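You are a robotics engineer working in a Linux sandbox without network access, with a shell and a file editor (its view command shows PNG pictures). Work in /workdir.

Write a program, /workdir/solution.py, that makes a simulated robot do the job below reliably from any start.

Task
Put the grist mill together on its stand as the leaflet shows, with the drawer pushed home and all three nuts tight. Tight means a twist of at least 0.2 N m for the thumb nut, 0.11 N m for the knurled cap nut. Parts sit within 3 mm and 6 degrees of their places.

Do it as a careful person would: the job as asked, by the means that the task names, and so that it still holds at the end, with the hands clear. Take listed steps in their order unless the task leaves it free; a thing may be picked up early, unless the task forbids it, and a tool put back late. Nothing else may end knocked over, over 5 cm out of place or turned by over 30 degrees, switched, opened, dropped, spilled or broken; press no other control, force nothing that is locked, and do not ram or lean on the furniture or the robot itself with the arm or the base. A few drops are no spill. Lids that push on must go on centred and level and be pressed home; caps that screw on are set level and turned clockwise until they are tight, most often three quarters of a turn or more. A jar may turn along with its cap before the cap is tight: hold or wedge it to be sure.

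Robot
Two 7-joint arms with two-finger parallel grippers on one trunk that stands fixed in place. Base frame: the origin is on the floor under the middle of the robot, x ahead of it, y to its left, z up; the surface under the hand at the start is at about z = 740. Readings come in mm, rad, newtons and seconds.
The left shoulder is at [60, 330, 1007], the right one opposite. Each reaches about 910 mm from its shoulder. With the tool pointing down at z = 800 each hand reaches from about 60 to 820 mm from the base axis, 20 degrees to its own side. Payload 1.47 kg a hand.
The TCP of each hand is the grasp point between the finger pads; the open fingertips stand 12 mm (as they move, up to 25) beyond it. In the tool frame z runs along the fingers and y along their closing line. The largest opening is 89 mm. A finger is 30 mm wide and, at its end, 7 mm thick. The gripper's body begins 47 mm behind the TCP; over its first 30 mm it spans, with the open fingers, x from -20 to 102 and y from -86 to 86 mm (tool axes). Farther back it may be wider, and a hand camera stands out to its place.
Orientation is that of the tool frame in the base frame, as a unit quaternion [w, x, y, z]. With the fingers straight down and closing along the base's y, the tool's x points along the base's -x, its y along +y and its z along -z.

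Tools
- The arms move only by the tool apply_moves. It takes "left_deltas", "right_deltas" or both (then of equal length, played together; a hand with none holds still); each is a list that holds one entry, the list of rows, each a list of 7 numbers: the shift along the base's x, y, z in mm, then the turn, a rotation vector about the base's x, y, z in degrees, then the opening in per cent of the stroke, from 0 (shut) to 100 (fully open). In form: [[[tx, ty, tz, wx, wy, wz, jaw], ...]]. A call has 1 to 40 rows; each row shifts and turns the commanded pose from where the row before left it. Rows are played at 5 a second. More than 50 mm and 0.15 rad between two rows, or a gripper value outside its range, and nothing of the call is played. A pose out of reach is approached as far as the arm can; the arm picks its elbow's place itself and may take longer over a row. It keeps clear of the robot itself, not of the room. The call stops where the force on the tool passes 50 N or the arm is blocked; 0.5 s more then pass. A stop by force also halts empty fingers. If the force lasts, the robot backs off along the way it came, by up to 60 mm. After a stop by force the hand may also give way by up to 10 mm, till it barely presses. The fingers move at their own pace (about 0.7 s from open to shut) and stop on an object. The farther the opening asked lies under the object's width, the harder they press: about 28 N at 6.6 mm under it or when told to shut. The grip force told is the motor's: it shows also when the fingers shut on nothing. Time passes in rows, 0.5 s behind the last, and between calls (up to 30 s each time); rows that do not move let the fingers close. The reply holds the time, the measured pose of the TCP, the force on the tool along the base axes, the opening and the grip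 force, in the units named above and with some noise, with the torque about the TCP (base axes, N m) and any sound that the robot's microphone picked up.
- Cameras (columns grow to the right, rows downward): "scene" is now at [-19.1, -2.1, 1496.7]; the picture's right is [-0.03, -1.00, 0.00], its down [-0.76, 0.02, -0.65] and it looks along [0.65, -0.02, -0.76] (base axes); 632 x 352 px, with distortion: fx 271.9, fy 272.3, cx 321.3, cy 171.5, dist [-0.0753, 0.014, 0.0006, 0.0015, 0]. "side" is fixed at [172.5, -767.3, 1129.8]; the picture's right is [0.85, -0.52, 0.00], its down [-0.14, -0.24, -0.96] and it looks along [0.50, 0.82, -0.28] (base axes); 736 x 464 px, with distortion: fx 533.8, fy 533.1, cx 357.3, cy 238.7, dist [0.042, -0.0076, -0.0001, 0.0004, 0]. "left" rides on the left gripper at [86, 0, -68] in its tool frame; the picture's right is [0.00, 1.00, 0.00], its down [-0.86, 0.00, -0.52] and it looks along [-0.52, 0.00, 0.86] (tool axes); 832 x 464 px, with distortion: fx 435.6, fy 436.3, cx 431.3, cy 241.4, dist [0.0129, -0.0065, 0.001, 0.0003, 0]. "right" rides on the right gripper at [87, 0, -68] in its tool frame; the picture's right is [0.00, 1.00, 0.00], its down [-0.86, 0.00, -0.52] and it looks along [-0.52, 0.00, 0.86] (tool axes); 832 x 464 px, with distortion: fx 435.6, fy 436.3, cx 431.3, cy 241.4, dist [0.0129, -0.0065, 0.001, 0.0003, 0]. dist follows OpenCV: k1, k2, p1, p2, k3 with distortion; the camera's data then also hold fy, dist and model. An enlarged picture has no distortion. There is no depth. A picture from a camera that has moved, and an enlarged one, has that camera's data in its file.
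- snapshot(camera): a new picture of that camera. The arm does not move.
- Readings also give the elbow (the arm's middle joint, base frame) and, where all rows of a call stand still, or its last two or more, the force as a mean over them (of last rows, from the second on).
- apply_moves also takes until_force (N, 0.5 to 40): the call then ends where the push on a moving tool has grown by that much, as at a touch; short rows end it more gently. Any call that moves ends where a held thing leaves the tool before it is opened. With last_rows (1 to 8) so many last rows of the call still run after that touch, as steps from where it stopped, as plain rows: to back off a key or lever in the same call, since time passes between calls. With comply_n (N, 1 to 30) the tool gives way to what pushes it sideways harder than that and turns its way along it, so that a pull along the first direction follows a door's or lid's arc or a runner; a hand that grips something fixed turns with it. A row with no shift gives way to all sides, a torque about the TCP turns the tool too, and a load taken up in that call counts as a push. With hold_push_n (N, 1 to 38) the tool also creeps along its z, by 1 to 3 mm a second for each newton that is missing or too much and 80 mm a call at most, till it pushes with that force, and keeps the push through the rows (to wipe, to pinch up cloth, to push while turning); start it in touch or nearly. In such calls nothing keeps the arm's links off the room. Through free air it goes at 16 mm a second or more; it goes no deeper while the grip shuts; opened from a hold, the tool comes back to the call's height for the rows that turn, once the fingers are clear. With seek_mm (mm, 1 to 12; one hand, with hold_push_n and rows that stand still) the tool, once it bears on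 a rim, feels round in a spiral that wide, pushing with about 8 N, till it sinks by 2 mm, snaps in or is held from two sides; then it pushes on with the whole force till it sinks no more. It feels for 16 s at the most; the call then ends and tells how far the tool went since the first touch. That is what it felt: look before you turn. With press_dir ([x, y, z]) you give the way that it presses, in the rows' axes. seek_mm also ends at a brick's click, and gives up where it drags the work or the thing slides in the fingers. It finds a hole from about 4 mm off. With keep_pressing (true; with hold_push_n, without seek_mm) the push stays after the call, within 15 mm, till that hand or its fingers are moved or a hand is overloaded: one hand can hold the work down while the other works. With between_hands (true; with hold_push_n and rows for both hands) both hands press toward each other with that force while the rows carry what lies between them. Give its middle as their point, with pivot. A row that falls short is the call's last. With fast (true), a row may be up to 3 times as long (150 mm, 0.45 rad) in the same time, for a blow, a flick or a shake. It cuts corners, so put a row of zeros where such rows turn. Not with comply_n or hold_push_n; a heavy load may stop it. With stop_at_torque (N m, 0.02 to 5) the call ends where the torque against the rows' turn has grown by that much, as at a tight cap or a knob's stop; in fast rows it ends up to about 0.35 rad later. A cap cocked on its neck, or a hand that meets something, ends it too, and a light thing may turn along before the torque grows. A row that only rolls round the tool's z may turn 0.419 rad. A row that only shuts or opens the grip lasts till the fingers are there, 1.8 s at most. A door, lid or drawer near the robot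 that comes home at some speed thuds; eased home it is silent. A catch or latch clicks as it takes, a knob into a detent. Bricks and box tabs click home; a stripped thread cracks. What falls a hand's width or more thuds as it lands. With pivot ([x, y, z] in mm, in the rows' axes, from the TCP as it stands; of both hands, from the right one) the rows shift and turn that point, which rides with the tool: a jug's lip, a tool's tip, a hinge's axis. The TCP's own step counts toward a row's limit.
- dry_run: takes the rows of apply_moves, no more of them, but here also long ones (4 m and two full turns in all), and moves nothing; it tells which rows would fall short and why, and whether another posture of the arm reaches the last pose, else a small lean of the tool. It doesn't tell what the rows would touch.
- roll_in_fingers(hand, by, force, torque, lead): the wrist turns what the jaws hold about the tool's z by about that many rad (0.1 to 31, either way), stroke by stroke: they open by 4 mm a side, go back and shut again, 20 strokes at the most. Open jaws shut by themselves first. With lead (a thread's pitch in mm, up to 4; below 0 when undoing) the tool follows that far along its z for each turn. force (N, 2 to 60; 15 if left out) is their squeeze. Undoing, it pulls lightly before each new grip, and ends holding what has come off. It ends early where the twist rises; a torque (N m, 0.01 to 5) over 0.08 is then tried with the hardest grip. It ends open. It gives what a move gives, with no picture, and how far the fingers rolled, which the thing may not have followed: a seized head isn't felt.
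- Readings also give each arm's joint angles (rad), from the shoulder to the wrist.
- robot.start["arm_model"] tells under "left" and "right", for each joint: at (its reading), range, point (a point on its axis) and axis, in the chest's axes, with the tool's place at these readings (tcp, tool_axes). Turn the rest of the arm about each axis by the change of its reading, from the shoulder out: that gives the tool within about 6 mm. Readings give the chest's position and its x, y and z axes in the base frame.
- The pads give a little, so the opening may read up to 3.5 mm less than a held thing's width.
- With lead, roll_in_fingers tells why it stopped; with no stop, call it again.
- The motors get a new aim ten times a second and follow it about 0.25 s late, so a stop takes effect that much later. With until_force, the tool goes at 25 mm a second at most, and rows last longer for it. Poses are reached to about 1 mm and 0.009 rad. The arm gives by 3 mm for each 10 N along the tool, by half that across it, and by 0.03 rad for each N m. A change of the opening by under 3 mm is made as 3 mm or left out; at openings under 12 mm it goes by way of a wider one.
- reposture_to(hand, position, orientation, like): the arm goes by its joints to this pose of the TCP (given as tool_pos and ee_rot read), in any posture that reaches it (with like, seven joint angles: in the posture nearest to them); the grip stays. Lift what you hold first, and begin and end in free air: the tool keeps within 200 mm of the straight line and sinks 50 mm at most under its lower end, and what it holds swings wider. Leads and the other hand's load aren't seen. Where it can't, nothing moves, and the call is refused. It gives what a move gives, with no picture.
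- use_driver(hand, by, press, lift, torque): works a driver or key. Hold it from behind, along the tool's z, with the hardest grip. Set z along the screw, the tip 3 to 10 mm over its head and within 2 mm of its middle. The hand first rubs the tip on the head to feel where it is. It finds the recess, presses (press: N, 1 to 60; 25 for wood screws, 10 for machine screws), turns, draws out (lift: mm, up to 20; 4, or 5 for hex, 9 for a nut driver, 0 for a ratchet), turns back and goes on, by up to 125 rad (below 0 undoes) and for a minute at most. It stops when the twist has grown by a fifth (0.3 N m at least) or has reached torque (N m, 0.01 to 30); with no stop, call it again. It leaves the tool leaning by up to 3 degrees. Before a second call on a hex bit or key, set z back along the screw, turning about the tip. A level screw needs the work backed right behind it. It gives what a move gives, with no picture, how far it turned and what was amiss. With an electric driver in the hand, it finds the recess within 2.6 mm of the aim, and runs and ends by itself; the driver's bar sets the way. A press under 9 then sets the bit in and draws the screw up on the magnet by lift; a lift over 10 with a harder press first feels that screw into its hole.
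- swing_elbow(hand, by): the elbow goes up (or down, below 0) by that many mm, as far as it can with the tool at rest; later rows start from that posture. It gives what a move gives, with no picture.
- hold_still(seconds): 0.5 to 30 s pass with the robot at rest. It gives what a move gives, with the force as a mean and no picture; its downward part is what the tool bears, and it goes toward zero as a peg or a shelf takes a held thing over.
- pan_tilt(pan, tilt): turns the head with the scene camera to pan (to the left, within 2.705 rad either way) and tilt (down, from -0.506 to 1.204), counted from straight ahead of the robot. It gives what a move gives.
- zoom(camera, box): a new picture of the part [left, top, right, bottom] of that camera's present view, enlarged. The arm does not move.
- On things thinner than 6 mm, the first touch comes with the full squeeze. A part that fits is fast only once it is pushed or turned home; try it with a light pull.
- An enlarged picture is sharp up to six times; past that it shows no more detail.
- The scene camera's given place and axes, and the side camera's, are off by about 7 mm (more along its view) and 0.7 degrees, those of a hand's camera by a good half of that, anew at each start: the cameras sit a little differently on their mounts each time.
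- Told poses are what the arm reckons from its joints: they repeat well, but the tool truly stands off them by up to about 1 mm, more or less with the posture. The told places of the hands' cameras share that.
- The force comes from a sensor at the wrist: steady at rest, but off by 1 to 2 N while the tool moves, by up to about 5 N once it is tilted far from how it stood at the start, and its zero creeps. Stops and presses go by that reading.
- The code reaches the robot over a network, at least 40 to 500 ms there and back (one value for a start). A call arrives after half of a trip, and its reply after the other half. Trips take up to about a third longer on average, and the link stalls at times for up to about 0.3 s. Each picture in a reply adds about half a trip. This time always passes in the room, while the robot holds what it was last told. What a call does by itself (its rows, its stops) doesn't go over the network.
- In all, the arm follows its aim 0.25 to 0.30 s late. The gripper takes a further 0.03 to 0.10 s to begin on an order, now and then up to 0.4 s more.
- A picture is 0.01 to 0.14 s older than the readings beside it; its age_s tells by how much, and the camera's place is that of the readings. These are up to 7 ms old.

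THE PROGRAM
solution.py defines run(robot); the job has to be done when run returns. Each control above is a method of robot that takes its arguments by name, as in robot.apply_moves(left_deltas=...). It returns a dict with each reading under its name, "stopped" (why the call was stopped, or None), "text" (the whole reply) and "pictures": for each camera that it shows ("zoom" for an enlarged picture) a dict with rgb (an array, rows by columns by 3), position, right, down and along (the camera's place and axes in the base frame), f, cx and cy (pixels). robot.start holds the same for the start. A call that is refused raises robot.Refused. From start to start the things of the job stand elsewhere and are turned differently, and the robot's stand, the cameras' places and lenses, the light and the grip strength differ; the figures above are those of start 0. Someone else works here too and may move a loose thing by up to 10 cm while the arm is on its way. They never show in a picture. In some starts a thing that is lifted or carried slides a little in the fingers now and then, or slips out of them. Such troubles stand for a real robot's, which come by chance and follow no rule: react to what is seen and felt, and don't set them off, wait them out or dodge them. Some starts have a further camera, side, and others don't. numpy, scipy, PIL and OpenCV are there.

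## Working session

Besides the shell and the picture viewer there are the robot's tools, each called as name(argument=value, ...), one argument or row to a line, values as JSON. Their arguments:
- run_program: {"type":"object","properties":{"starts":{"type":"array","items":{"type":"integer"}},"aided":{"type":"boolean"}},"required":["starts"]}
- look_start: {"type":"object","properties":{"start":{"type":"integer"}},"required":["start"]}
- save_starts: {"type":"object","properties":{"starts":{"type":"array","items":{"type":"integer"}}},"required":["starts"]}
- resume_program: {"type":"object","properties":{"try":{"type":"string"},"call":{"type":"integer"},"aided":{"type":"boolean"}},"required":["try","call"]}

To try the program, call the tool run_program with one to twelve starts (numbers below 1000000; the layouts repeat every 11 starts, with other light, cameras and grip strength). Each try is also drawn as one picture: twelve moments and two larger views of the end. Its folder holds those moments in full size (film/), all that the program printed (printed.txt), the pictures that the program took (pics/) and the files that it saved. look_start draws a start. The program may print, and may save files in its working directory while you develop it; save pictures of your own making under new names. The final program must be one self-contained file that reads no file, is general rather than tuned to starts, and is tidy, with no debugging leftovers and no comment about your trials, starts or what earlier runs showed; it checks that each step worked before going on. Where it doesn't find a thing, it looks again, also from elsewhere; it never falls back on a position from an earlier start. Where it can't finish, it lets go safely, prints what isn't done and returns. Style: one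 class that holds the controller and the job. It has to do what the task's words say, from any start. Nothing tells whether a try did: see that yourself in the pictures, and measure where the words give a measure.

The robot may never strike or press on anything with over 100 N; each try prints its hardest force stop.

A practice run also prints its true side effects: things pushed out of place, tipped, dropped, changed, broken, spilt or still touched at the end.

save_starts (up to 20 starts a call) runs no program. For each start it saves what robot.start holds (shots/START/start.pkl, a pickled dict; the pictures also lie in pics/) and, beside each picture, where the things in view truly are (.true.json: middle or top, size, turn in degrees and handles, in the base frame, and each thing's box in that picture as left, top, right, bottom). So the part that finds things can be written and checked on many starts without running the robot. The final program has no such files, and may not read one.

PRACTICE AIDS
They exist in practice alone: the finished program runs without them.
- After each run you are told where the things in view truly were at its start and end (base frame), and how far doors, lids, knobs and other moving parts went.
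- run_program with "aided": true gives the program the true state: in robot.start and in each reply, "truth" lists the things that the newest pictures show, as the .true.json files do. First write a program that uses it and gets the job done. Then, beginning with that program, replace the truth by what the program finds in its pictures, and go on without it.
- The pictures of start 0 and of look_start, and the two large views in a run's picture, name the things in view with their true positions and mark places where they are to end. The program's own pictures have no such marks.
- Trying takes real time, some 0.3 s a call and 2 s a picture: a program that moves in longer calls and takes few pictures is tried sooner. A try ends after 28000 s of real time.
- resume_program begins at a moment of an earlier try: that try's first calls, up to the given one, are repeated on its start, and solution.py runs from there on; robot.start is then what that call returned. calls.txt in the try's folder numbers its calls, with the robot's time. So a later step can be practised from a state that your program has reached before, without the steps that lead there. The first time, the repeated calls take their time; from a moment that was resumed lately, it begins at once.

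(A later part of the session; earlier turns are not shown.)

```bash
cd /workdir; cat src/e_plan.py src/a_geo.py
```

```text
# ---------------------------------------------------------------- the hand's shape and the room it needs

FULL_OPENING = 89.0
CAMERA_IN_TOOL = shift(86.5, 0, -67.5) @ spin([0, -31.15, 0]) @ turn(90)
MARGINS = (0, 2, 4, 7, 11, 16, 24)
MAP_CORNER, MAP_SIZE = np.array([100, -950]), (1100, 1750)
LINK_RADIUS = 55
LOW = 60
HOVER = 60.0
TRUNK = [block(-100, 10, -45, 45, 0, 1600)] + [tube(0, 1080, 65, 0, 60, s * 330) for s in BOTH]
HAND_CENTRES = np.array([(0, 0, -150), (80, 0, -85), (0, 0, -20)])


def fingertip(width):
    """How far the fingertips stand beyond the TCP."""
    return math.sqrt(55 ** 2 - (width / 2 - 8.5) ** 2) - 29.6


def fingers(width, tip):
    half = width / 2
    return [block(-15, 15, s * half, s * (half + thick), tip - back, tip - front)
            for s in BOTH for thick, front, back in ((7, 0, 10), (13, 10, 40))]


def hand_body(width):
    tip, half = fingertip(width), width / 2
    links = [block(-across, across, s * inner, s * outer, tip - back, tip - front) for s in BOTH
             for across, inner, outer, front, back in ((15, half + 4, half + 24, 37, 72), (8, half + 20, half + 40, 48, 85),
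                                                       (8, 45, half + 50, 58, 105))]
    return links + [block(-23, 30, -52, 52, -80, -47), block(-37, 37, -52, 52, -150, -80), tube(-260, -150, 42),
                    block(-56, -32, -17, 17, -120, -83), block(82, 112, -14, 14, -98, -66),
                    block(36, 62, -7, 7, -128, -102), block(62, 90, -7, 7, -112, -86)]


@functools.lru_cache(maxsize=None)
def hand_points(width, shut_to):
    """Points on the hand; the fourth column is 0 for those that may come close to what lies under them."""
    return np.vstack([np.insert(skin(fingers(width, fingertip(shut_to)), 6), 3, 0, 1),
                      np.insert(skin(hand_body(width), 11), 3, 1, 1)])


def opening_for(width):
    return min(FULL_OPENING, round(width + 14))


def grip_pose(grip, lean):
    """The tool in the part's frame, with the middle of the pads' lowest stretch on the grip's point."""
    sin, cos = math.sin(math.radians(abs(lean))), math.cos(math.radians(lean))
    across = min(30, grip.depth / max(sin, 1e-9)) / 2
    on_pad = shift(np.sign(lean) * (15 - across), 0, fingertip(grip.width) - (grip.depth - across * sin) / cos)
    return grip.frame @ hand_down(0, lean) @ inverse(on_pad)


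def grips_offered(part, skews=(0,)):
    """The grips on a part. If it lies, those with about a level closing line, tipped to face upward and turned by the skews."""
    if standing(part.pose):
        return part.kind.grips
    floor, offered = max(TABLE, carry(part.pose, part.kind.hull)[:, 2].min()), {}
    frames = [(grip, part.pose @ one @ grip.frame) for grip in part.kind.grips for one in symmetries(part.kind)]
    frames.sort(key=lambda pair: abs(pair[1][2, 1]))
    for (grip, frame), skew in itertools.product(frames, skews):
        slope, tipped = abs(frame[2, 1]), math.degrees(math.atan2(frame[2, 0], frame[2, 2]))
        key, local, width = (grip, skew, round(tipped / 30) % 12), grip.frame @ spin([0, tipped, 0]) @ turn(skew), grip.width
        if key in offered or slope > abs(frames[0][1][2, 1]) + 0.3:
            continue
        if skew:
            along, across, _ = np.abs(carry(inverse(local), part.kind.hull)).T
            width = 4 * math.ceil(across[along < 22].max() / 2)
        depth = frame[2, 3] - floor - 1.2 - slope * (width / 2 + 14) - max(0, fingertip(grip.width) - fingertip(min(width, FULL_OPENING)))
        if depth > 1.5 and width < FULL_OPENING - 4:
            offered[key] = Record(width=width, frame=local, depth=min(8, depth), fits=grip.fits and not skew, flat=grip.flat and not skew)
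    return list(offered.values())


def can_pinch(kind, grip, hold, entry):
    """Whether the open hand gets to a hold from so far back along its fingers, and shuts there, without meeting the part."""
    wide, shut = (hand_points(width, grip.width)[:, :3] for width in (opening_for(grip.width), grip.width + 2))
    return distance(kind.solids, carry(hold, np.vstack([wide, wide - [0, 0, entry], shut]))).min() > 0.3


def clamped(in_hand, grip):
    """A held part's pose in the tool; flat faces lie midway between the jaws and parallel to them."""
    if not grip.flat:
        return in_hand
    frame = in_hand @ grip.frame
    (x, y, z), normal = frame[:3, 3], frame[:3, 1] * np.sign(frame[1, 1])
    return shift(x, 0, z) @ spin_onto(normal, [0, 1, 0]) @ shift(-x, -y, -z) @ in_hand


def placings(kind, hold, points, spots):
    """Poses in which a part in some hold can be let go at the spots, as nearly upright as the table lets the hand, with costs."""
    middle, releases = shift(*extent(kind, np.eye(4))[0] * [1, 1, 0]), []
    level = turn(math.degrees(math.atan2(hold[1, 1], hold[0, 1])))[:3, 0]
    bases = [np.eye(4)] + [spin_onto(hold[:3, 1], level)] * int(abs(hold[2, 1]) > 0.15)
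    for base, tip in itertools.product(bases, {s * tip for tip in (0, 20, 35, 50, 65, 80, 90, 120, 150, 180) for s in BOTH}):
        pose = lying(kind, middle @ spin(tip * level) @ base @ inverse(middle), 0)
        drop = max(0, 0.4 - (carry(pose @ hold, points[:, :3])[:, 2] - 4 * points[:, 3]).min())
        if drop < 8:
            releases.append((tilt_of(pose) / 2 + drop + 1 + (pose @ hold)[2, 2], shift(z=drop) @ pose))
    releases.sort(key=lambda release: release[0])
    turns = [one for one in symmetries(kind) if one[2, 2] > 0][::2 if kind.period == 0 else 1]
    return [(cost + spot.cost, spot.pose @ one @ pose) for cost, pose in releases[:3] for spot in spots for one in turns]


def viewpoint(point, yaw, lean, reach):
    """The tool pose from which its camera looks at a point from that far away."""
    pose = hand_down(yaw, lean)
    return shift(*(point - carry(pose @ CAMERA_IN_TOOL, [0, 0, reach]))) @ pose


def terrain(solids, wall):
    """Maps of the solids' height over the table, widened by each margin and by a link's radius; the tall solids; the wall's y."""
    heights = np.zeros(MAP_SIZE, np.uint8)
    skins = [(skin([solid], 5 if solid.radii is not None else 1e3), solid) for solid in solids]
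    for points, solid in sorted(skins, key=lambda pair: pair[0][:, 2].max()):
        top = int(np.clip(points[:, 2].max() - TABLE + 0.3, 0, 255))
        corners = np.round((points[:, :2] - MAP_CORNER)[:, ::-1]).astype(np.int32)
        if solid.radii is not None and solid.radii[1].min() > 20 and solid.pose[2, 2] > 0.99:
            outer, inner = solid.radii[0].max(), solid.radii[1].min()
            centre = np.round((solid.pose[:2, 3] - MAP_CORNER)[::-1]).astype(int)
            cv2.circle(heights, tuple(map(int, centre)), round((outer + inner) / 2), top, round(outer - inner))
        else:
            cv2.fillConvexPoly(heights, cv2.convexHull(corners), top)
    maps = [heights]
    for growth in np.diff(MARGINS):
        maps.append(cv2.dilate(maps[-1], cv2.getStructuringElement(cv2.MORPH_ELLIPSE, (2 * growth + 1,) * 2)))
    low = cv2.dilate(np.minimum(heights, LOW), np.ones((2 * LINK_RADIUS + 1,) * 2, np.uint8))
    return Record(maps=maps, low=low, tall=[solid for points, solid in skins if points[:, 2].max() > TABLE + LOW], wall=wall)


def map_cells(points):
    x, y = (np.clip(points[..., k] - MAP_CORNER[k] + 0.5, 0, MAP_SIZE[k] - 1).astype(int) for k in (0, 1))
    return x * MAP_SIZE[1] + y


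def hand_clearance(room, tools, points):
    """For each tool pose, the widest margin that its points keep from the terrain and the wall; -1 if they touch."""
    world = points[:, :3] @ tools[:, :3, :3].transpose(0, 2, 1) + tools[:, None, :3, 3]
    cells, height, beside = map_cells(world), world[..., 2] - TABLE, room.wall - 8 - world[..., 1].max(1)
    clearance = np.full(len(tools), -1)
    for margin, heights in zip(MARGINS, room.maps):
        clearance[(height - margin * points[:, 3] > heights.ravel()[cells]).all(1) & (beside > margin)] = margin
    return clearance


def lift_for(room, part):
    """How far a part has to rise to be clear of what stands within its outline."""
    points = carry(part.pose, part.kind.hull)
    within = points.mean(0) + np.linspace(0, 1, 5)[:, None, None] * (points - points.mean(0))
    return max(HOVER, TABLE + room.maps[1].ravel()[map_cells(within)].max() + 15 - points[:, 2].min())


def arm_solids(arm, joints):
    tools, points, _ = forward(arm, joints)
    shoulder, elbow, wrist = points[0, [1, 3, 5]]
    return rod(shoulder, elbow, 60) + rod(elbow, wrist, 55) + moved(tools[0], [block(-70, 125, -100, 100, -310, 30)])


def arm_clearance(room, arm, joints):
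    """For each row of joint angles, how far the links stay from the terrain and the wall, and they and the hand from the robot."""
    tools, points, axes = forward(arm, joints)
    elbow, wrist = points[:, 3], points[:, 5]
    links = [(elbow, 55 * axes[:, 3]), (wrist, 42 * axes[:, 5])]
    links += [(elbow + share * (wrist - elbow), 30 * axes[:, 3]) for share in (0.3, 0.55, 0.8)]
    centres = np.stack([point + side * across for side in (-1, 0, 1) for point, across in links], 1)
    hand = HAND_CENTRES @ tools[:, :3, :3].transpose(0, 2, 1) + tools[:, None, :3, 3]
    gaps = np.hstack([distance(room.tall, centres), distance(arm.keep_out, np.hstack([centres, hand])),
                      centres[..., 2] - TABLE - room.low.ravel()[map_cells(centres)], room.wall - centres[..., 1]])
    return gaps.min(1) - LINK_RADIUS


def posture_cost(joints):
    """How near the arm is to being stretched out, folded up, or at the end of its wrist roll."""
    elbow, roll = joints[:, 3], np.abs(joints[:, 6])
    return 10 * np.abs(elbow - np.clip(elbow, 0.8, 2.55)) + 4 * np.maximum(roll - 2.6, 0) + np.where(roll > 2.96, np.inf, 0)


def clearance_cost(clearance):
    return np.where(clearance < 2, np.inf, np.interp(clearance, (2, 4, 7, 11, 16), (9, 4, 1.5, 0.4, 0)))


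def stances(room, arm, tools, points, lift):
    """What it costs to take each of some tool poses, by room and reach, and the posture that far above it."""
    flat = tools.reshape(-1, 4, 4)
    least = clearance_cost(hand_clearance(room, flat, points))
    costs, joints = np.full(len(flat), np.inf), np.zeros((len(flat), 7))
    for swivel in (0, 0.5, -0.5, 1.0, -1.0):
        trial = np.flatnonzero(least + abs(swivel) + 0.5 < costs)
        if not len(trial):
            break
        high, reached = postures(arm, shift(z=lift) @ flat[trial], swivel)
        low, also = solve(arm, flat[trial], high, 12)
        trial, high, low = (values[reached & also] for values in (trial, high, low))
        if len(trial):
            gap = arm_clearance(room, arm, np.vstack([high, low])).reshape(2, -1).min(0)
            total = least[trial] + np.maximum(posture_cost(high), posture_cost(low)) + abs(swivel) + clearance_cost((gap - 8) / 2)
            better = total < costs[trial]
            costs[trial[better]], joints[trial[better]] = total[better], high[better]
    return costs.reshape(tools.shape[:-2]), joints.reshape(*tools.shape[:-2], 7)
import contextlib
import functools
import itertools
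import math

import cv2
import numpy as np
from scipy.optimize import milp
from scipy.spatial.transform import Rotation

SIDES = {"left": 1, "right": -1}
OTHER = {"left": "right", "right": "left"}


class Trouble(Exception):
    """Something didn't go as planned."""


class Record:
    """A bundle of named values."""

    def __init__(self, **values):
        vars(self).update(values)


# ---------------------------------------------------------------- poses (4 x 4, mm, degrees)

def shift(x=0.0, y=0.0, z=0.0):
    pose = np.eye(4)
    pose[:3, 3] = x, y, z
    return pose


def spin(vector):
    pose = np.eye(4)
    pose[:3, :3] = cv2.Rodrigues(np.radians(np.array(vector, float)))[0]
    return pose


def turn(yaw):
    return spin([0, 0, yaw])


def spin_onto(a, b):
    """The shortest turn that takes one direction to another."""
    axis = np.cross(a, b)
    size = np.linalg.norm(axis) + 1e-12
    return spin(axis / size * math.degrees(math.atan2(size, np.dot(a, b))))


def upright(x, y, z, yaw=0.0):
    return shift(x, y, z) @ turn(yaw)


def inverse(pose):
    return np.linalg.inv(pose)


def carry(pose, points):
    return np.asarray(points, float) @ pose[:3, :3].T + pose[:3, 3]


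def yaw_of(pose):
    return math.degrees(math.atan2(pose[1, 0], pose[0, 0]))


def tilt_of(pose):
    return math.degrees(math.acos(np.clip(pose[2, 2], -1, 1)))


def standing(pose):
    return tilt_of(pose) < 1


def wrap(angle, period=360.0):
    return (angle + period / 2) % period - period / 2


def rotation_between(a, b):
    return Rotation.from_matrix(b[:3, :3] @ a[:3, :3].T).as_rotvec(degrees=True)


def rolled_as(pose, other):
    """The pose, rolled about its own z to lie nearest to the other."""
    return pose @ turn(yaw_of(inverse(pose) @ other))


def hand_down(yaw=0.0, lean=0.0):
    """Fingers down, the camera looking along yaw; a positive lean lowers the camera."""
    return turn(yaw) @ spin([0, 180 - lean, 0])


# ---------------------------------------------------------------- arm kinematics

WRIST_REACH = 722
ELBOW_FOLD = 2.7


def wrist_of(tools):
    return tools[:, :3, 3] - 247 * tools[:, :3, 2]


def arm_from(model, start):
    chest = np.array(start["chest axes"], float).T
    origin = np.array(start["chest position"], float)
    points, axes = np.array(model["point"]) @ chest.T + origin, np.array(model["axis"]) @ chest.T
    axes /= np.linalg.norm(axes, axis=1)[:, None]
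    tool = shift(*(chest @ model["tcp"] + origin))
    tool[:3, :3] = Rotation.from_matrix(chest @ np.array(model["tool_axes"]).T).as_matrix()
    twists = np.zeros((7, 4, 4))
    twists[:, :3, :3], twists[:, :3, 3] = np.cross(np.eye(3), axes[:, None]), np.cross(points, axes)
    limits = np.array(model["range"]) + [0.1, -0.1]
    limits[3, 1] = ELBOW_FOLD
    return Record(at=np.array(model["at"]), limits=limits, tool=tool, points=points, axes=axes, twists=twists)


def forward(arm, joints):
    """Tool poses, joint points and joint axes for rows of joint angles."""
    angles = (np.atleast_2d(joints) - arm.at)[..., None, None]
    frames = np.eye(4) + np.sin(angles) * arm.twists + (1 - np.cos(angles)) * (arm.twists @ arm.twists)
    for k in range(1, 7):
        frames[:, k] = frames[:, k - 1] @ frames[:, k]
    points, axes = (np.einsum("njab,jb->nja", frames[..., :3, :3], vectors) for vectors in (arm.points, arm.axes))
    return frames[:, 6] @ arm.tool, points + frames[..., :3, 3], axes


def solve(arm, poses, seeds, rounds=25):
    """Joint angles near the seeds for each pose, and whether they reach it. The wrist roll is left unbounded."""
    joints, reached = np.array(seeds, float), np.zeros(len(poses), bool)
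    active = np.flatnonzero(np.linalg.norm(wrist_of(poses) - arm.points[0], axis=1) < WRIST_REACH)
    for _ in range(rounds):
        if not len(active):
            break
        goals, (tools, points, axes) = poses[active], forward(arm, joints[active])
        twist = Rotation.from_matrix(goals[:, :3, :3] @ tools[:, :3, :3].transpose(0, 2, 1)).as_rotvec()
        error = np.hstack([(goals[:, :3, 3] - tools[:, :3, 3]) / 300, twist])
        reached[active] = np.abs(error).max(1) < 1e-3
        jacobian = np.concatenate([np.cross(axes, tools[:, None, :3, 3] - points) / 300, axes], 2)
        gram = jacobian.transpose(0, 2, 1) @ jacobian + 1e-3 * np.eye(6)
        step = (jacobian @ np.linalg.solve(gram, error[..., None]))[..., 0]
        joints[active] += step * np.minimum(1, 0.4 / (np.abs(step).max(1, keepdims=True) + 1e-9))
        joints[:, :6] = np.clip(joints[:, :6], *arm.limits[:6].T)
        active = active[~reached[active]]
    return joints, reached


def postures(arm, poses, swivel=0.0):
    """Elbow-up joint angles for each pose, and whether they reach it."""
    poses = np.asarray(poses).reshape(-1, 4, 4)
    wrists = wrist_of(poses) - arm.points[0]
    rest = forward(arm, [0, 0, 0, 2, 0, 1.2, 0])[1][0, 4] - arm.points[0]
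    bearing = np.arctan2(wrists[:, 1], wrists[:, 0]) - math.atan2(rest[1], rest[0])
    seeds = np.tile([0, 0.1, swivel, 2, 0, 1.0, 0], (len(poses), 1))
    seeds[:, 0] = np.radians(wrap(np.degrees(bearing))) * arm.axes[0, 2] - swivel * np.sign(arm.axes[0, 2] * arm.axes[2, 2])
    tools, _, axes = forward(arm, seeds)
    across = np.cross(tools[:, :3, 1], poses[:, :3, 1])
    seeds[:, 6] = np.arctan2((across * axes[:, 6]).sum(1), (tools[:, :3, 1] * poses[:, :3, 1]).sum(1))
    joints, reached = solve(arm, poses, seeds)
    joints[:, 6] = wrap(joints[:, 6], 2 * math.pi)
    return joints, reached
```

```bash
cd /workdir; cat src/b_solids.py src/c_models.py
```

```text
# ---------------------------------------------------------------- solids and outlines

BOTH = (1, -1)


def block(x0, x1, y0, y1, z0, z1):
    return Record(pose=shift((x0 + x1) / 2, (y0 + y1) / 2, (z0 + z1) / 2), radii=None,
                  half=np.abs([x1 - x0, y1 - y0, z1 - z0]) / 2)


def tube(z0, z1, outer, inner=0.0, x=0.0, y=0.0):
    """An upright tube; outer and inner are radii, or pairs of radii (foot, top)."""
    radii = np.array([np.broadcast_to(outer, 2), np.broadcast_to(inner, 2)], float)
    return Record(pose=shift(x, y, (z0 + z1) / 2), radii=radii,
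                  half=np.array([radii.max(), radii.max(), (z1 - z0) / 2]))


def moved(pose, solids):
    return [Record(pose=pose @ s.pose, radii=s.radii, half=s.half) for s in solids]


def rod(a, b, radius):
    return moved(shift(*a) @ spin_onto([0, 0, 1], b - a), [tube(-radius, np.linalg.norm(b - a) + radius, radius)])


def solids_of(parts):
    return [solid for part in parts for solid in moved(part.pose, part.kind.solids)]


@functools.lru_cache(maxsize=None)
def symmetries(kind):
    """The turns that leave a part as it is."""
    flips = [np.eye(4)] + kind.reversible * [shift(z=kind.hull[:, 2].max()) @ spin([180, 0, 0])]
    return np.array([turn(angle) @ flip for flip in flips for angle in range(0, 360, kind.period or 15)])


def distance(solids, points):
    """Signed distance from each point to the nearest solid."""
    nearest = np.full(points.shape[:-1], 1e3)
    for solid in solids:
        x, y, z = np.moveaxis((points - solid.pose[:3, 3]) @ solid.pose[:3, :3], -1, 0)
        if solid.radii is None:
            excess = [np.abs(x) - solid.half[0], np.abs(y) - solid.half[1]]
        else:
            radius, share = np.hypot(x, y), np.clip(z / solid.half[2] / 2 + 0.5, 0, 1)
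            outer, inner = (low + (high - low) * share for low, high in solid.radii)
            excess = [np.maximum(radius - outer, np.where(inner > 0, inner - radius, -1e3))]
        excess = np.array(excess + [np.abs(z) - solid.half[2]])
        nearest = np.minimum(nearest, np.sqrt((np.maximum(excess, 0) ** 2).sum(0)) + np.minimum(excess.max(0), 0))
    return nearest


def skin(solids, spacing):
    """Points all over the solids' surfaces."""
    points = []
    for solid in solids:
        ticks = [np.linspace(-half, half, math.ceil(2 * half / spacing) + 1) for half in solid.half]
        if solid.radii is None:
            grid = np.stack(np.meshgrid(*ticks), -1).reshape(-1, 3)
            local = grid[(np.abs(grid) > solid.half - 1e-6).any(1)]
        else:
            local = np.vstack([circle(radius, z, count=max(12, 3 * len(ticks[0])))[:, :3]
                               for radius, z in zip(np.linspace(*solid.radii[0], len(ticks[2])), ticks[2])])
        points.append(carry(solid.pose, local))
    return np.vstack(points)


def extent(kind, pose):
    """The middle of a model and its radius about that."""
    points = carry(pose, kind.hull)
    middle = (points.max(0) + points.min(0)) / 2
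    return middle, np.linalg.norm(points - middle, axis=1).max()


def circle(radius, z, x=0.0, y=0.0, count=36, arc=(0, 360)):
    """Edge samples, each a point and the stretch of edge that it stands for."""
    span = math.radians(arc[1] - arc[0]) / count
    angle = math.radians(arc[0]) + (np.arange(count) + 0.5) * span
    cos, sin, zero = radius * np.cos(angle), radius * np.sin(angle), 0 * angle
    return np.stack([x + cos, y + sin, z + zero, -sin * span, cos * span, zero], 1)


def lines(corners, count=12, closed=False):
    corners = np.array(corners, float)
    ends = np.roll(corners, -1, 0) if closed else corners[1:]
    share = np.linspace(0.1, 0.9, count)[:, None]
    return np.vstack([np.hstack([a + share * (b - a), np.tile((b - a) / count, (count, 1))]) for a, b in zip(corners, ends)])


def placed(pose, samples):
    return np.hstack([carry(pose, samples[:, :3]), samples[:, 3:] @ pose[:3, :3].T])


def oblong(x0, x1, y0, y1, z, count=16):
    return lines([(x0, y0, z), (x1, y0, z), (x1, y1, z), (x0, y1, z)], count, True)


def hexagon(flats, z, phase=0.0):
    angle = np.radians(phase + 60 * np.arange(6))
    radius = flats / math.sqrt(3)
    return np.stack([radius * np.cos(angle), radius * np.sin(angle), z + 0 * angle], 1)


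def hex_prism(flats, z0, z1):
    return np.vstack([lines(ends, 10) for ends in zip(hexagon(flats, z0), hexagon(flats, z1))]
                     + [lines(hexagon(flats, z1), 3, True)])


def shape(solids, edges, rods=(), reversible=False, **traits):
    """A model: solids to hide and to touch, edge samples, and rods (radii, z0, z1, x, y) that show silhouettes."""
    return Record(solids=list(solids), edges=np.vstack(edges), rods=[(*rod, 0, 0)[:5] for rod in rods],
                  hull=skin(solids, 4), reversible=reversible, **traits)


def outline(model, eye):
    """The model's edge samples and the silhouettes of its rods, for an eye given in the model's frame."""
    samples = [model.edges]
    for radii, z0, z1, x, y in model.rods:
        foot, top = np.broadcast_to(radii, 2)
        cos = (foot + (top - foot) * (eye[2] - z0) / (z1 - z0)) / (math.hypot(eye[0] - x, eye[1] - y) + 1e-6)
        for side in BOTH if abs(cos) < 1 else ():
            angle = math.atan2(eye[1] - y, eye[0] - x) + side * math.acos(cos)
            ends = [(x + radius * math.cos(angle), y + radius * math.sin(angle), z) for radius, z in ((foot, z0), (top, z1))]
            samples.append(lines(ends, int(5 + (z1 - z0) / 5)))
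    return np.vstack(samples)


def lying(kind, pose, floor):
    """The pose, raised or lowered till the model's lowest point is at the floor."""
    return shift(z=floor - carry(pose, kind.hull)[:, 2].min()) @ pose


# ---------------------------------------------------------------- the parts, each with its origin under its axis

def grips(width, floor, height, yaws=(0,), places=((0, 0),), fits=True, flat=False):
    """Ways to pinch a part, each along the y of a frame: the fingertips bear on it at about that height and stay above floor.

    A grip that isn't good enough to fit the part with still serves to move it about the table.
    """
    return [Record(width=width, frame=upright(x, y, height, yaw), depth=height - floor, fits=fits, flat=flat)
            for x, y in places for yaw in yaws]


def tilts(*angles, about=(0, 1, 0)):
    """Ways other than upright in which a part can lie."""
    return [spin(angle * np.array(about)) for angle in angles]


WARM, COOL = 1, -1
STUD = 66.0
HEX_YAWS = (0, 15, 30, 45)
ALL_YAWS = range(0, 180, 15)

STAND_POSTS = [tube(0, 8, 12, 8.2)] + [tube(0, 112, 4, 0, 0, s * STUD) for s in BOTH]
STAND = shape(
    [block(-54, 54, -82, 82, -8, 0), block(-68, 54, -81, 81, -58, -52), *STAND_POSTS]
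    + [block(-52, 52, s * 43.4, s * 79.5, -52, -8) for s in BOTH],
    [oblong(-54, 54, -82, 82, 0, 24), circle(11.4, 8), circle(9.1, 8)]
    + [circle(5.35, 0, 19.5 * x, 19.5 * y, 14) for x, y in ((1, 0), (-1, 0), (0, 1), (0, -1))]
    + [circle(2.9, 113, 0, s * STUD, 10) for s in BOTH],
    [(3.95, 3, 99, 0, s * STUD) for s in BOTH], tint=WARM, period=360)

KNOB = shift(-47.5, 0, 22) @ spin([0, -90, 0])
DRAWER = shape(
    [block(-47.5, 47.5, s * 39.3, s * 42.2, 0, 39.6) for s in BOTH]
    + [block(s * 44.5, s * 47.5, -42, 42, 0, 39.6) for s in BOTH] + [block(-47, 47, -42, 42, 0, 3)]
    + moved(KNOB, [tube(0, 9, 5), tube(9, 19, 8.7)]),
    [oblong(-47.5, 47.5, -42.2, 42.2, 39.6), oblong(-44.3, 44.5, -39.3, 39.3, 39.6), oblong(-47.5, 47.5, -42.2, 42.2, 0),
     placed(KNOB, np.vstack([circle(8.3, 19.3, count=48), circle(8.9, 9)] + [lines([(0, s * 8.9, 9), (0, s * 8.9, 18)]) for s in BOTH]))]
    + [lines([(x, y, 0), (x, y, 39.6)], 6) for x in (-47.3, 47.3) for y in (-42, 42)],
    tint=WARM, period=360, rests=tilts(180, 90) + tilts(90, -90, about=(1, 0, 0)),
    grips=grips(3, 20, 30, (0, 180), [(-25, 40.7), (-25, -40.7)], flat=True) + grips(84.4, 12, 20, (0, 180), fits=False)
    + grips(3, 20, 30, (0, 180), [(20, 40.7), (20, -40.7)], fits=False) + grips(3, 20, 30, (90, 270), [(46, 0)], fits=False))

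SIEVE = shape(
    [tube(0, 10.5, 28, 25.5), tube(0, 2.6, 28, 12.65)],
    [circle(28, 10.5), circle(25.5, 10.5), circle(12.65, 2.6), circle(12.65, 0), circle(28, 0)], [(28, 0, 10.5)],
    tint=COOL, period=0, rests=tilts(180, 90), grips=grips(56, 1.3, 6))

BUSH = shape(
    [tube(8, 15.3, 10.95, 6.2), tube(0, 8, 7.85, 6.2), tube(14.8, 16, 10.35, (6.2, 7.3))],
    [circle(10.95, 15.3), circle(7.3, 16), circle(6.1, 14.8), circle(10.95, 8), circle(7.85, 0.5), circle(6.3, 0)],
    [(10.95, 8, 15), (7.85, 1, 8)], tint=WARM, period=0, rests=tilts(180, 90, 67), grips=grips(21.9, 9.3, 12.3))

SPINDLE = shape(
    [tube(0, 15, 6), tube(15, 19, 10), tube(19, 67, 7.2), tube(67, 117, 6), tube(117, 126.4, 4.1), tube(126.4, 136, 3)],
    [circle(10, 19), circle(10, 15), circle(5.7, 116.6, count=18), circle(2, 136, count=8), circle(5.7, 0, count=18),
     hex_prism(14, 19, 67), hex_prism(8, 117, 126.4)], [(6, 1, 15), (6, 67, 116), (3, 127, 135)],
    tint=COOL, period=60, rests=tilts(92, 79, 105), grips=grips(12, 70, 88, HEX_YAWS) + grips(12, 97, 107, HEX_YAWS, fits=False))

CONE = shape(
    [tube(0, 7, 18.6, 7), tube(7, 22, (18.6, 11.8), 7)],
    [lines(hexagon(14.45, 22), 10, True), lines(hexagon(14.45, 0), 10, True), circle(11.8, 22), circle(18.8, 6), circle(18.8, 0)],
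    [(18.9, 0, 6), ((18.8, 11.9), 7, 22)], tint=COOL, period=60, rests=tilts(180, 116), grips=grips(37.6, 1.0, 4, HEX_YAWS))

WORM = shape(
    [tube(0, 24, 10.5, 7)] + [tube(z - 1, z + 1, 13.5, 7) for z in (3, 15.5)],
    [lines(hexagon(14.45, z), 10, True) for z in (0.2, 23.8)] + [circle(10.5, 23.8), circle(10.5, 0.2), circle(13.9, 16.5)],
    [(10.5, 0, 24)], tint=COOL, period=60, reversible=True, rests=tilts(90), grips=grips(27.8, 2, 12, HEX_YAWS))

HOUSING = shape(
    [tube(0, 35.9, 33.3, 28.7), tube(19, 23, 33, 22.9)] + [block(s * 31, s * 79.6, -12, 12, 0, 7) for s in BOTH],
    [circle(radius, 35.9, count=22, arc=(start + 13, start + 167)) for radius in (33.3, 28.7) for start in (90, 270)]
    + [circle(22.9, 23), circle(33.3, 0), circle(28.7, 0)] + [circle(4.2, 7, s * STUD, 0, 16) for s in BOTH]
    + [lines([(s * 33, 12, z), (s * 79.6, 12, z), (s * 79.6, -12, z), (s * 33, -12, z)]) for s in BOTH for z in (0, 7)],
    [(33.3, 8, 26)], tint=WARM, period=180, rests=tilts(180) + [spin([0, s * 16, 0]) @ spin([90, 0, 0]) for s in BOTH],
    grips=grips(66.6, 9, 20, ALL_YAWS) + grips(24, 0.7, 3.5, (0, 180), [(58, 0)], fits=False)
    + grips(8.8, 25, 31, (90, 270), [(28.9, 0)], fits=False))

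RING = shape(
    [tube(0, 22, 28.45, (19, 24.9))] + [block(-5.4, 5.4, s * 27, s * 33, 5.9, 12.2) for s in BOTH],
    [circle(28.45, 22), circle(24.9, 22), circle(28.45, 0), circle(20.5, 0)]
    + [lines([(-5.4, s * 28, z), (-5.4, s * 33, z), (5.4, s * 33, z), (5.4, s * 28, z)], 6)
       for s in BOTH for z in (5.9, 12.2)],
    [(28.45, 0, 22)], tint=COOL, period=180, rests=tilts(180, 90), grips=grips(56.9, 13.3, 17.5, ALL_YAWS))

HOPPER = shape(
    [tube(0, 10, 32, 29.15), tube(10, 36, (32, 49), (29.15, 47.4)), tube(36, 47, 49, 47.4)],
    [circle(49, 47, count=48), circle(47.4, 47, count=48), circle(32, 0), circle(29.15, 0), circle(49, 36)],
    [(49, 36, 47), (32, 0, 10), ((32, 49), 10, 36)], tint=COOL, period=0, rests=tilts(180, 90, 65),
    grips=grips(4, 38, 42.5, (0, 180), [(0, 47)]) + grips(64, 0.7, 2, fits=False))

SLEEVE = shape(
    [tube(0, 83.6, 8, 4.5)], [circle(7.4, 83.4, count=24), circle(4.5, 82.6, count=24), circle(7.1, 0, count=24)],
    [(7.72, 0, 83)], tint=0, period=0, reversible=True, rests=tilts(90, 76), grips=grips(16, 62, 73) + grips(16, 40, 50, fits=False))

BAR = shape(
    [block(-80, 80, -14, 14, 0, 7.7)],
    [oblong(-79.9, 79.9, -13.9, 13.9, z) for z in (0, 7.7)] + [circle(8.4, 7.7, count=24)]
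    + [circle(4.5, 7.7, s * STUD, 0, 16) for s in BOTH],
    tint=WARM, period=180, reversible=True, rests=[],
    grips=grips(28, 0.5, 4, flat=True) + grips(28, 0.5, 4, (0, 180), [(45, 0)], fits=False))

NUT = shape(
    [tube(4, 13, 13, 4.1), tube(0, 4, 9.9, 4.1)],
    [circle(12.8, 13), circle(4.1, 13, count=24), circle(13.3, 3.9), circle(9.9, 0), circle(4.1, 0, count=24)],
    [(13.35, 4, 12), (9.9, 0, 4)], tint=WARM, period=0, rests=tilts(180, 90), grips=grips(26.6, 3, 8))

CRANK = shape(
    [tube(0, 10, 11, 4), block(8, 76, -7, 7, 2.5, 7), tube(7, 24, (7, 10), 0, 70), tube(24, 38, 11.3, 0, 70)],
    [circle(11, 10), circle(11, 0), circle(11.35, 33.2, 70)] + [lines(hexagon(8.4, z, 30), 6, True) for z in (0, 10)]
    + [lines([(9, 7.1, z), (75.8, 7.1, z), (75.8, -7.1, z), (9, -7.1, z)], 14) for z in (2.5, 6.5)],
    [(11, 0, 10), ((7, 8), 9, 16, 70, 0), ((8, 11.3), 16, 22, 70, 0), (11.35, 23, 33, 70, 0)], tint=COOL, period=360,
    rests=tilts(-159) + tilts(79, -79, about=(1, 0, 0)),
    grips=grips(14, 1.0, 4.5, (0, 180), [(30, 0)], flat=True) + grips(22, 1.0, 5, (0, 160, 180, 200), fits=False)
    + grips(22.6, 21, 29, range(0, 360, 30), [(70, 0)], fits=False))

CAP = shape(
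    [tube(3.6, 13.7, 10.6), tube(0, 3.6, 7.85, 3.2)],
    [circle(10.4, 13.7), circle(11, 3.6), circle(7.85, 0), circle(3.5, 0, count=18)], [(11, 3.6, 12.7), (7.85, 0, 3.6)],
    tint=WARM, period=0, rests=tilts(180, 90, 50), grips=grips(22, 3, 8))

TABLE = 740.0
STAND_HEIGHT = 58.0

# The room as it lies round the stand: the side wall, the leaning leaflet and the next bench's things.
WALL = 560.0
FURNITURE = ([block(135 + 12 * step, 330, 95, WALL, -58, -28 + 30 * step) for step in range(7)]
             + [block(-170, 150, -900, -487, -58, 0), block(150, 400, -900, -590, -58, 170),
                block(400, 450, -900, WALL, -58, 190), block(-12, 12, -103, 103, -58, -52)])
DRAWER_LANE = block(-188, -54, -68, 68, -58, 0)

# The rack that the long parts come on, and their places on it.
RACK_SLOTS = [(BAR, upright(0, 0, 16)), (SLEEVE, upright(-60, 56, 8)), (SLEEVE, upright(-10, 56, 8)),
              (SPINDLE, upright(50, 56, 8, 90))]
RACK_POSTS = [tube(8, 23, 14, 6.3, 50, 56)] + [block(x - 3, x + 3, -19, 19, 8, 16) for x in (-40, 40)]
RACK = shape(
    [block(-90, 90, -28, 82.6, 0, 8), *RACK_POSTS],
    [oblong(-90, 90, -28, 82.6, 8, 48)] + [placed(slot, kind.edges) for kind, slot in RACK_SLOTS[:3]], tint=0, period=360)


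def layer(height):
    return block(0, 1300, -1000, 900, TABLE, TABLE + height)


def step(name, kind, seat, free, stop=0.0, press=3.0, pitch=0.0, torque=0.0):
    """A part's seat on the stand, and the heights over it at which the part comes free and at which the hand stops.

    The hand presses so much farther to feel the seat. A nut rests at the stop until it is screwed down.
    """
    return Record(name=name, kind=kind, seat=seat, free=free, stop=stop, press=press, pitch=pitch, torque=torque)


CRANK_YAW = -30
LEAFLET = [
    step("drawer", DRAWER, upright(-4, 0, -52), 45),
    step("sieve ring", SIEVE, upright(0, 0, 0), 8),
    step("lower bush", BUSH, upright(0, 0, 0), 11, stop=2.5, press=5),
    step("spindle", SPINDLE, upright(0, 0, 1), 40),
    step("cone burr", CONE, upright(0, 0, 20), 117),
    step("feed worm", WORM, upright(0, 0, 42), 95),
    step("burr housing", HOUSING, upright(0, 0, 0, 90), 137),
    step("ring burr", RING, upright(0, 0, 23, 90), 113),
    step("hopper", HOPPER, upright(0, 0, 36), 101),
    step("left sleeve", SLEEVE, upright(0, STUD, 8), 105, stop=16, press=0),
    step("right sleeve", SLEEVE, upright(0, -STUD, 8), 105, stop=16, press=0),
    step("bridge bar", BAR, upright(0, 0, 92, 90), 45),
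    step("left thumb nut", NUT, upright(0, STUD, 100), 13, stop=7.5, pitch=1.25, torque=0.33),
    step("right thumb nut", NUT, upright(0, -STUD, 100), 13, stop=7.5, pitch=1.25, torque=0.33),
    step("upper bush", BUSH, upright(0, 0, 92), 45),
    step("crank", CRANK, upright(0, 0, 117, CRANK_YAW), 20),
    step("cap nut", CAP, upright(0, 0, 127), 10, stop=6.3, pitch=1.0, torque=0.2),
]
ROTOR = (SPINDLE, CONE, WORM, CRANK)
LANKY = (SPINDLE, SLEEVE)
```

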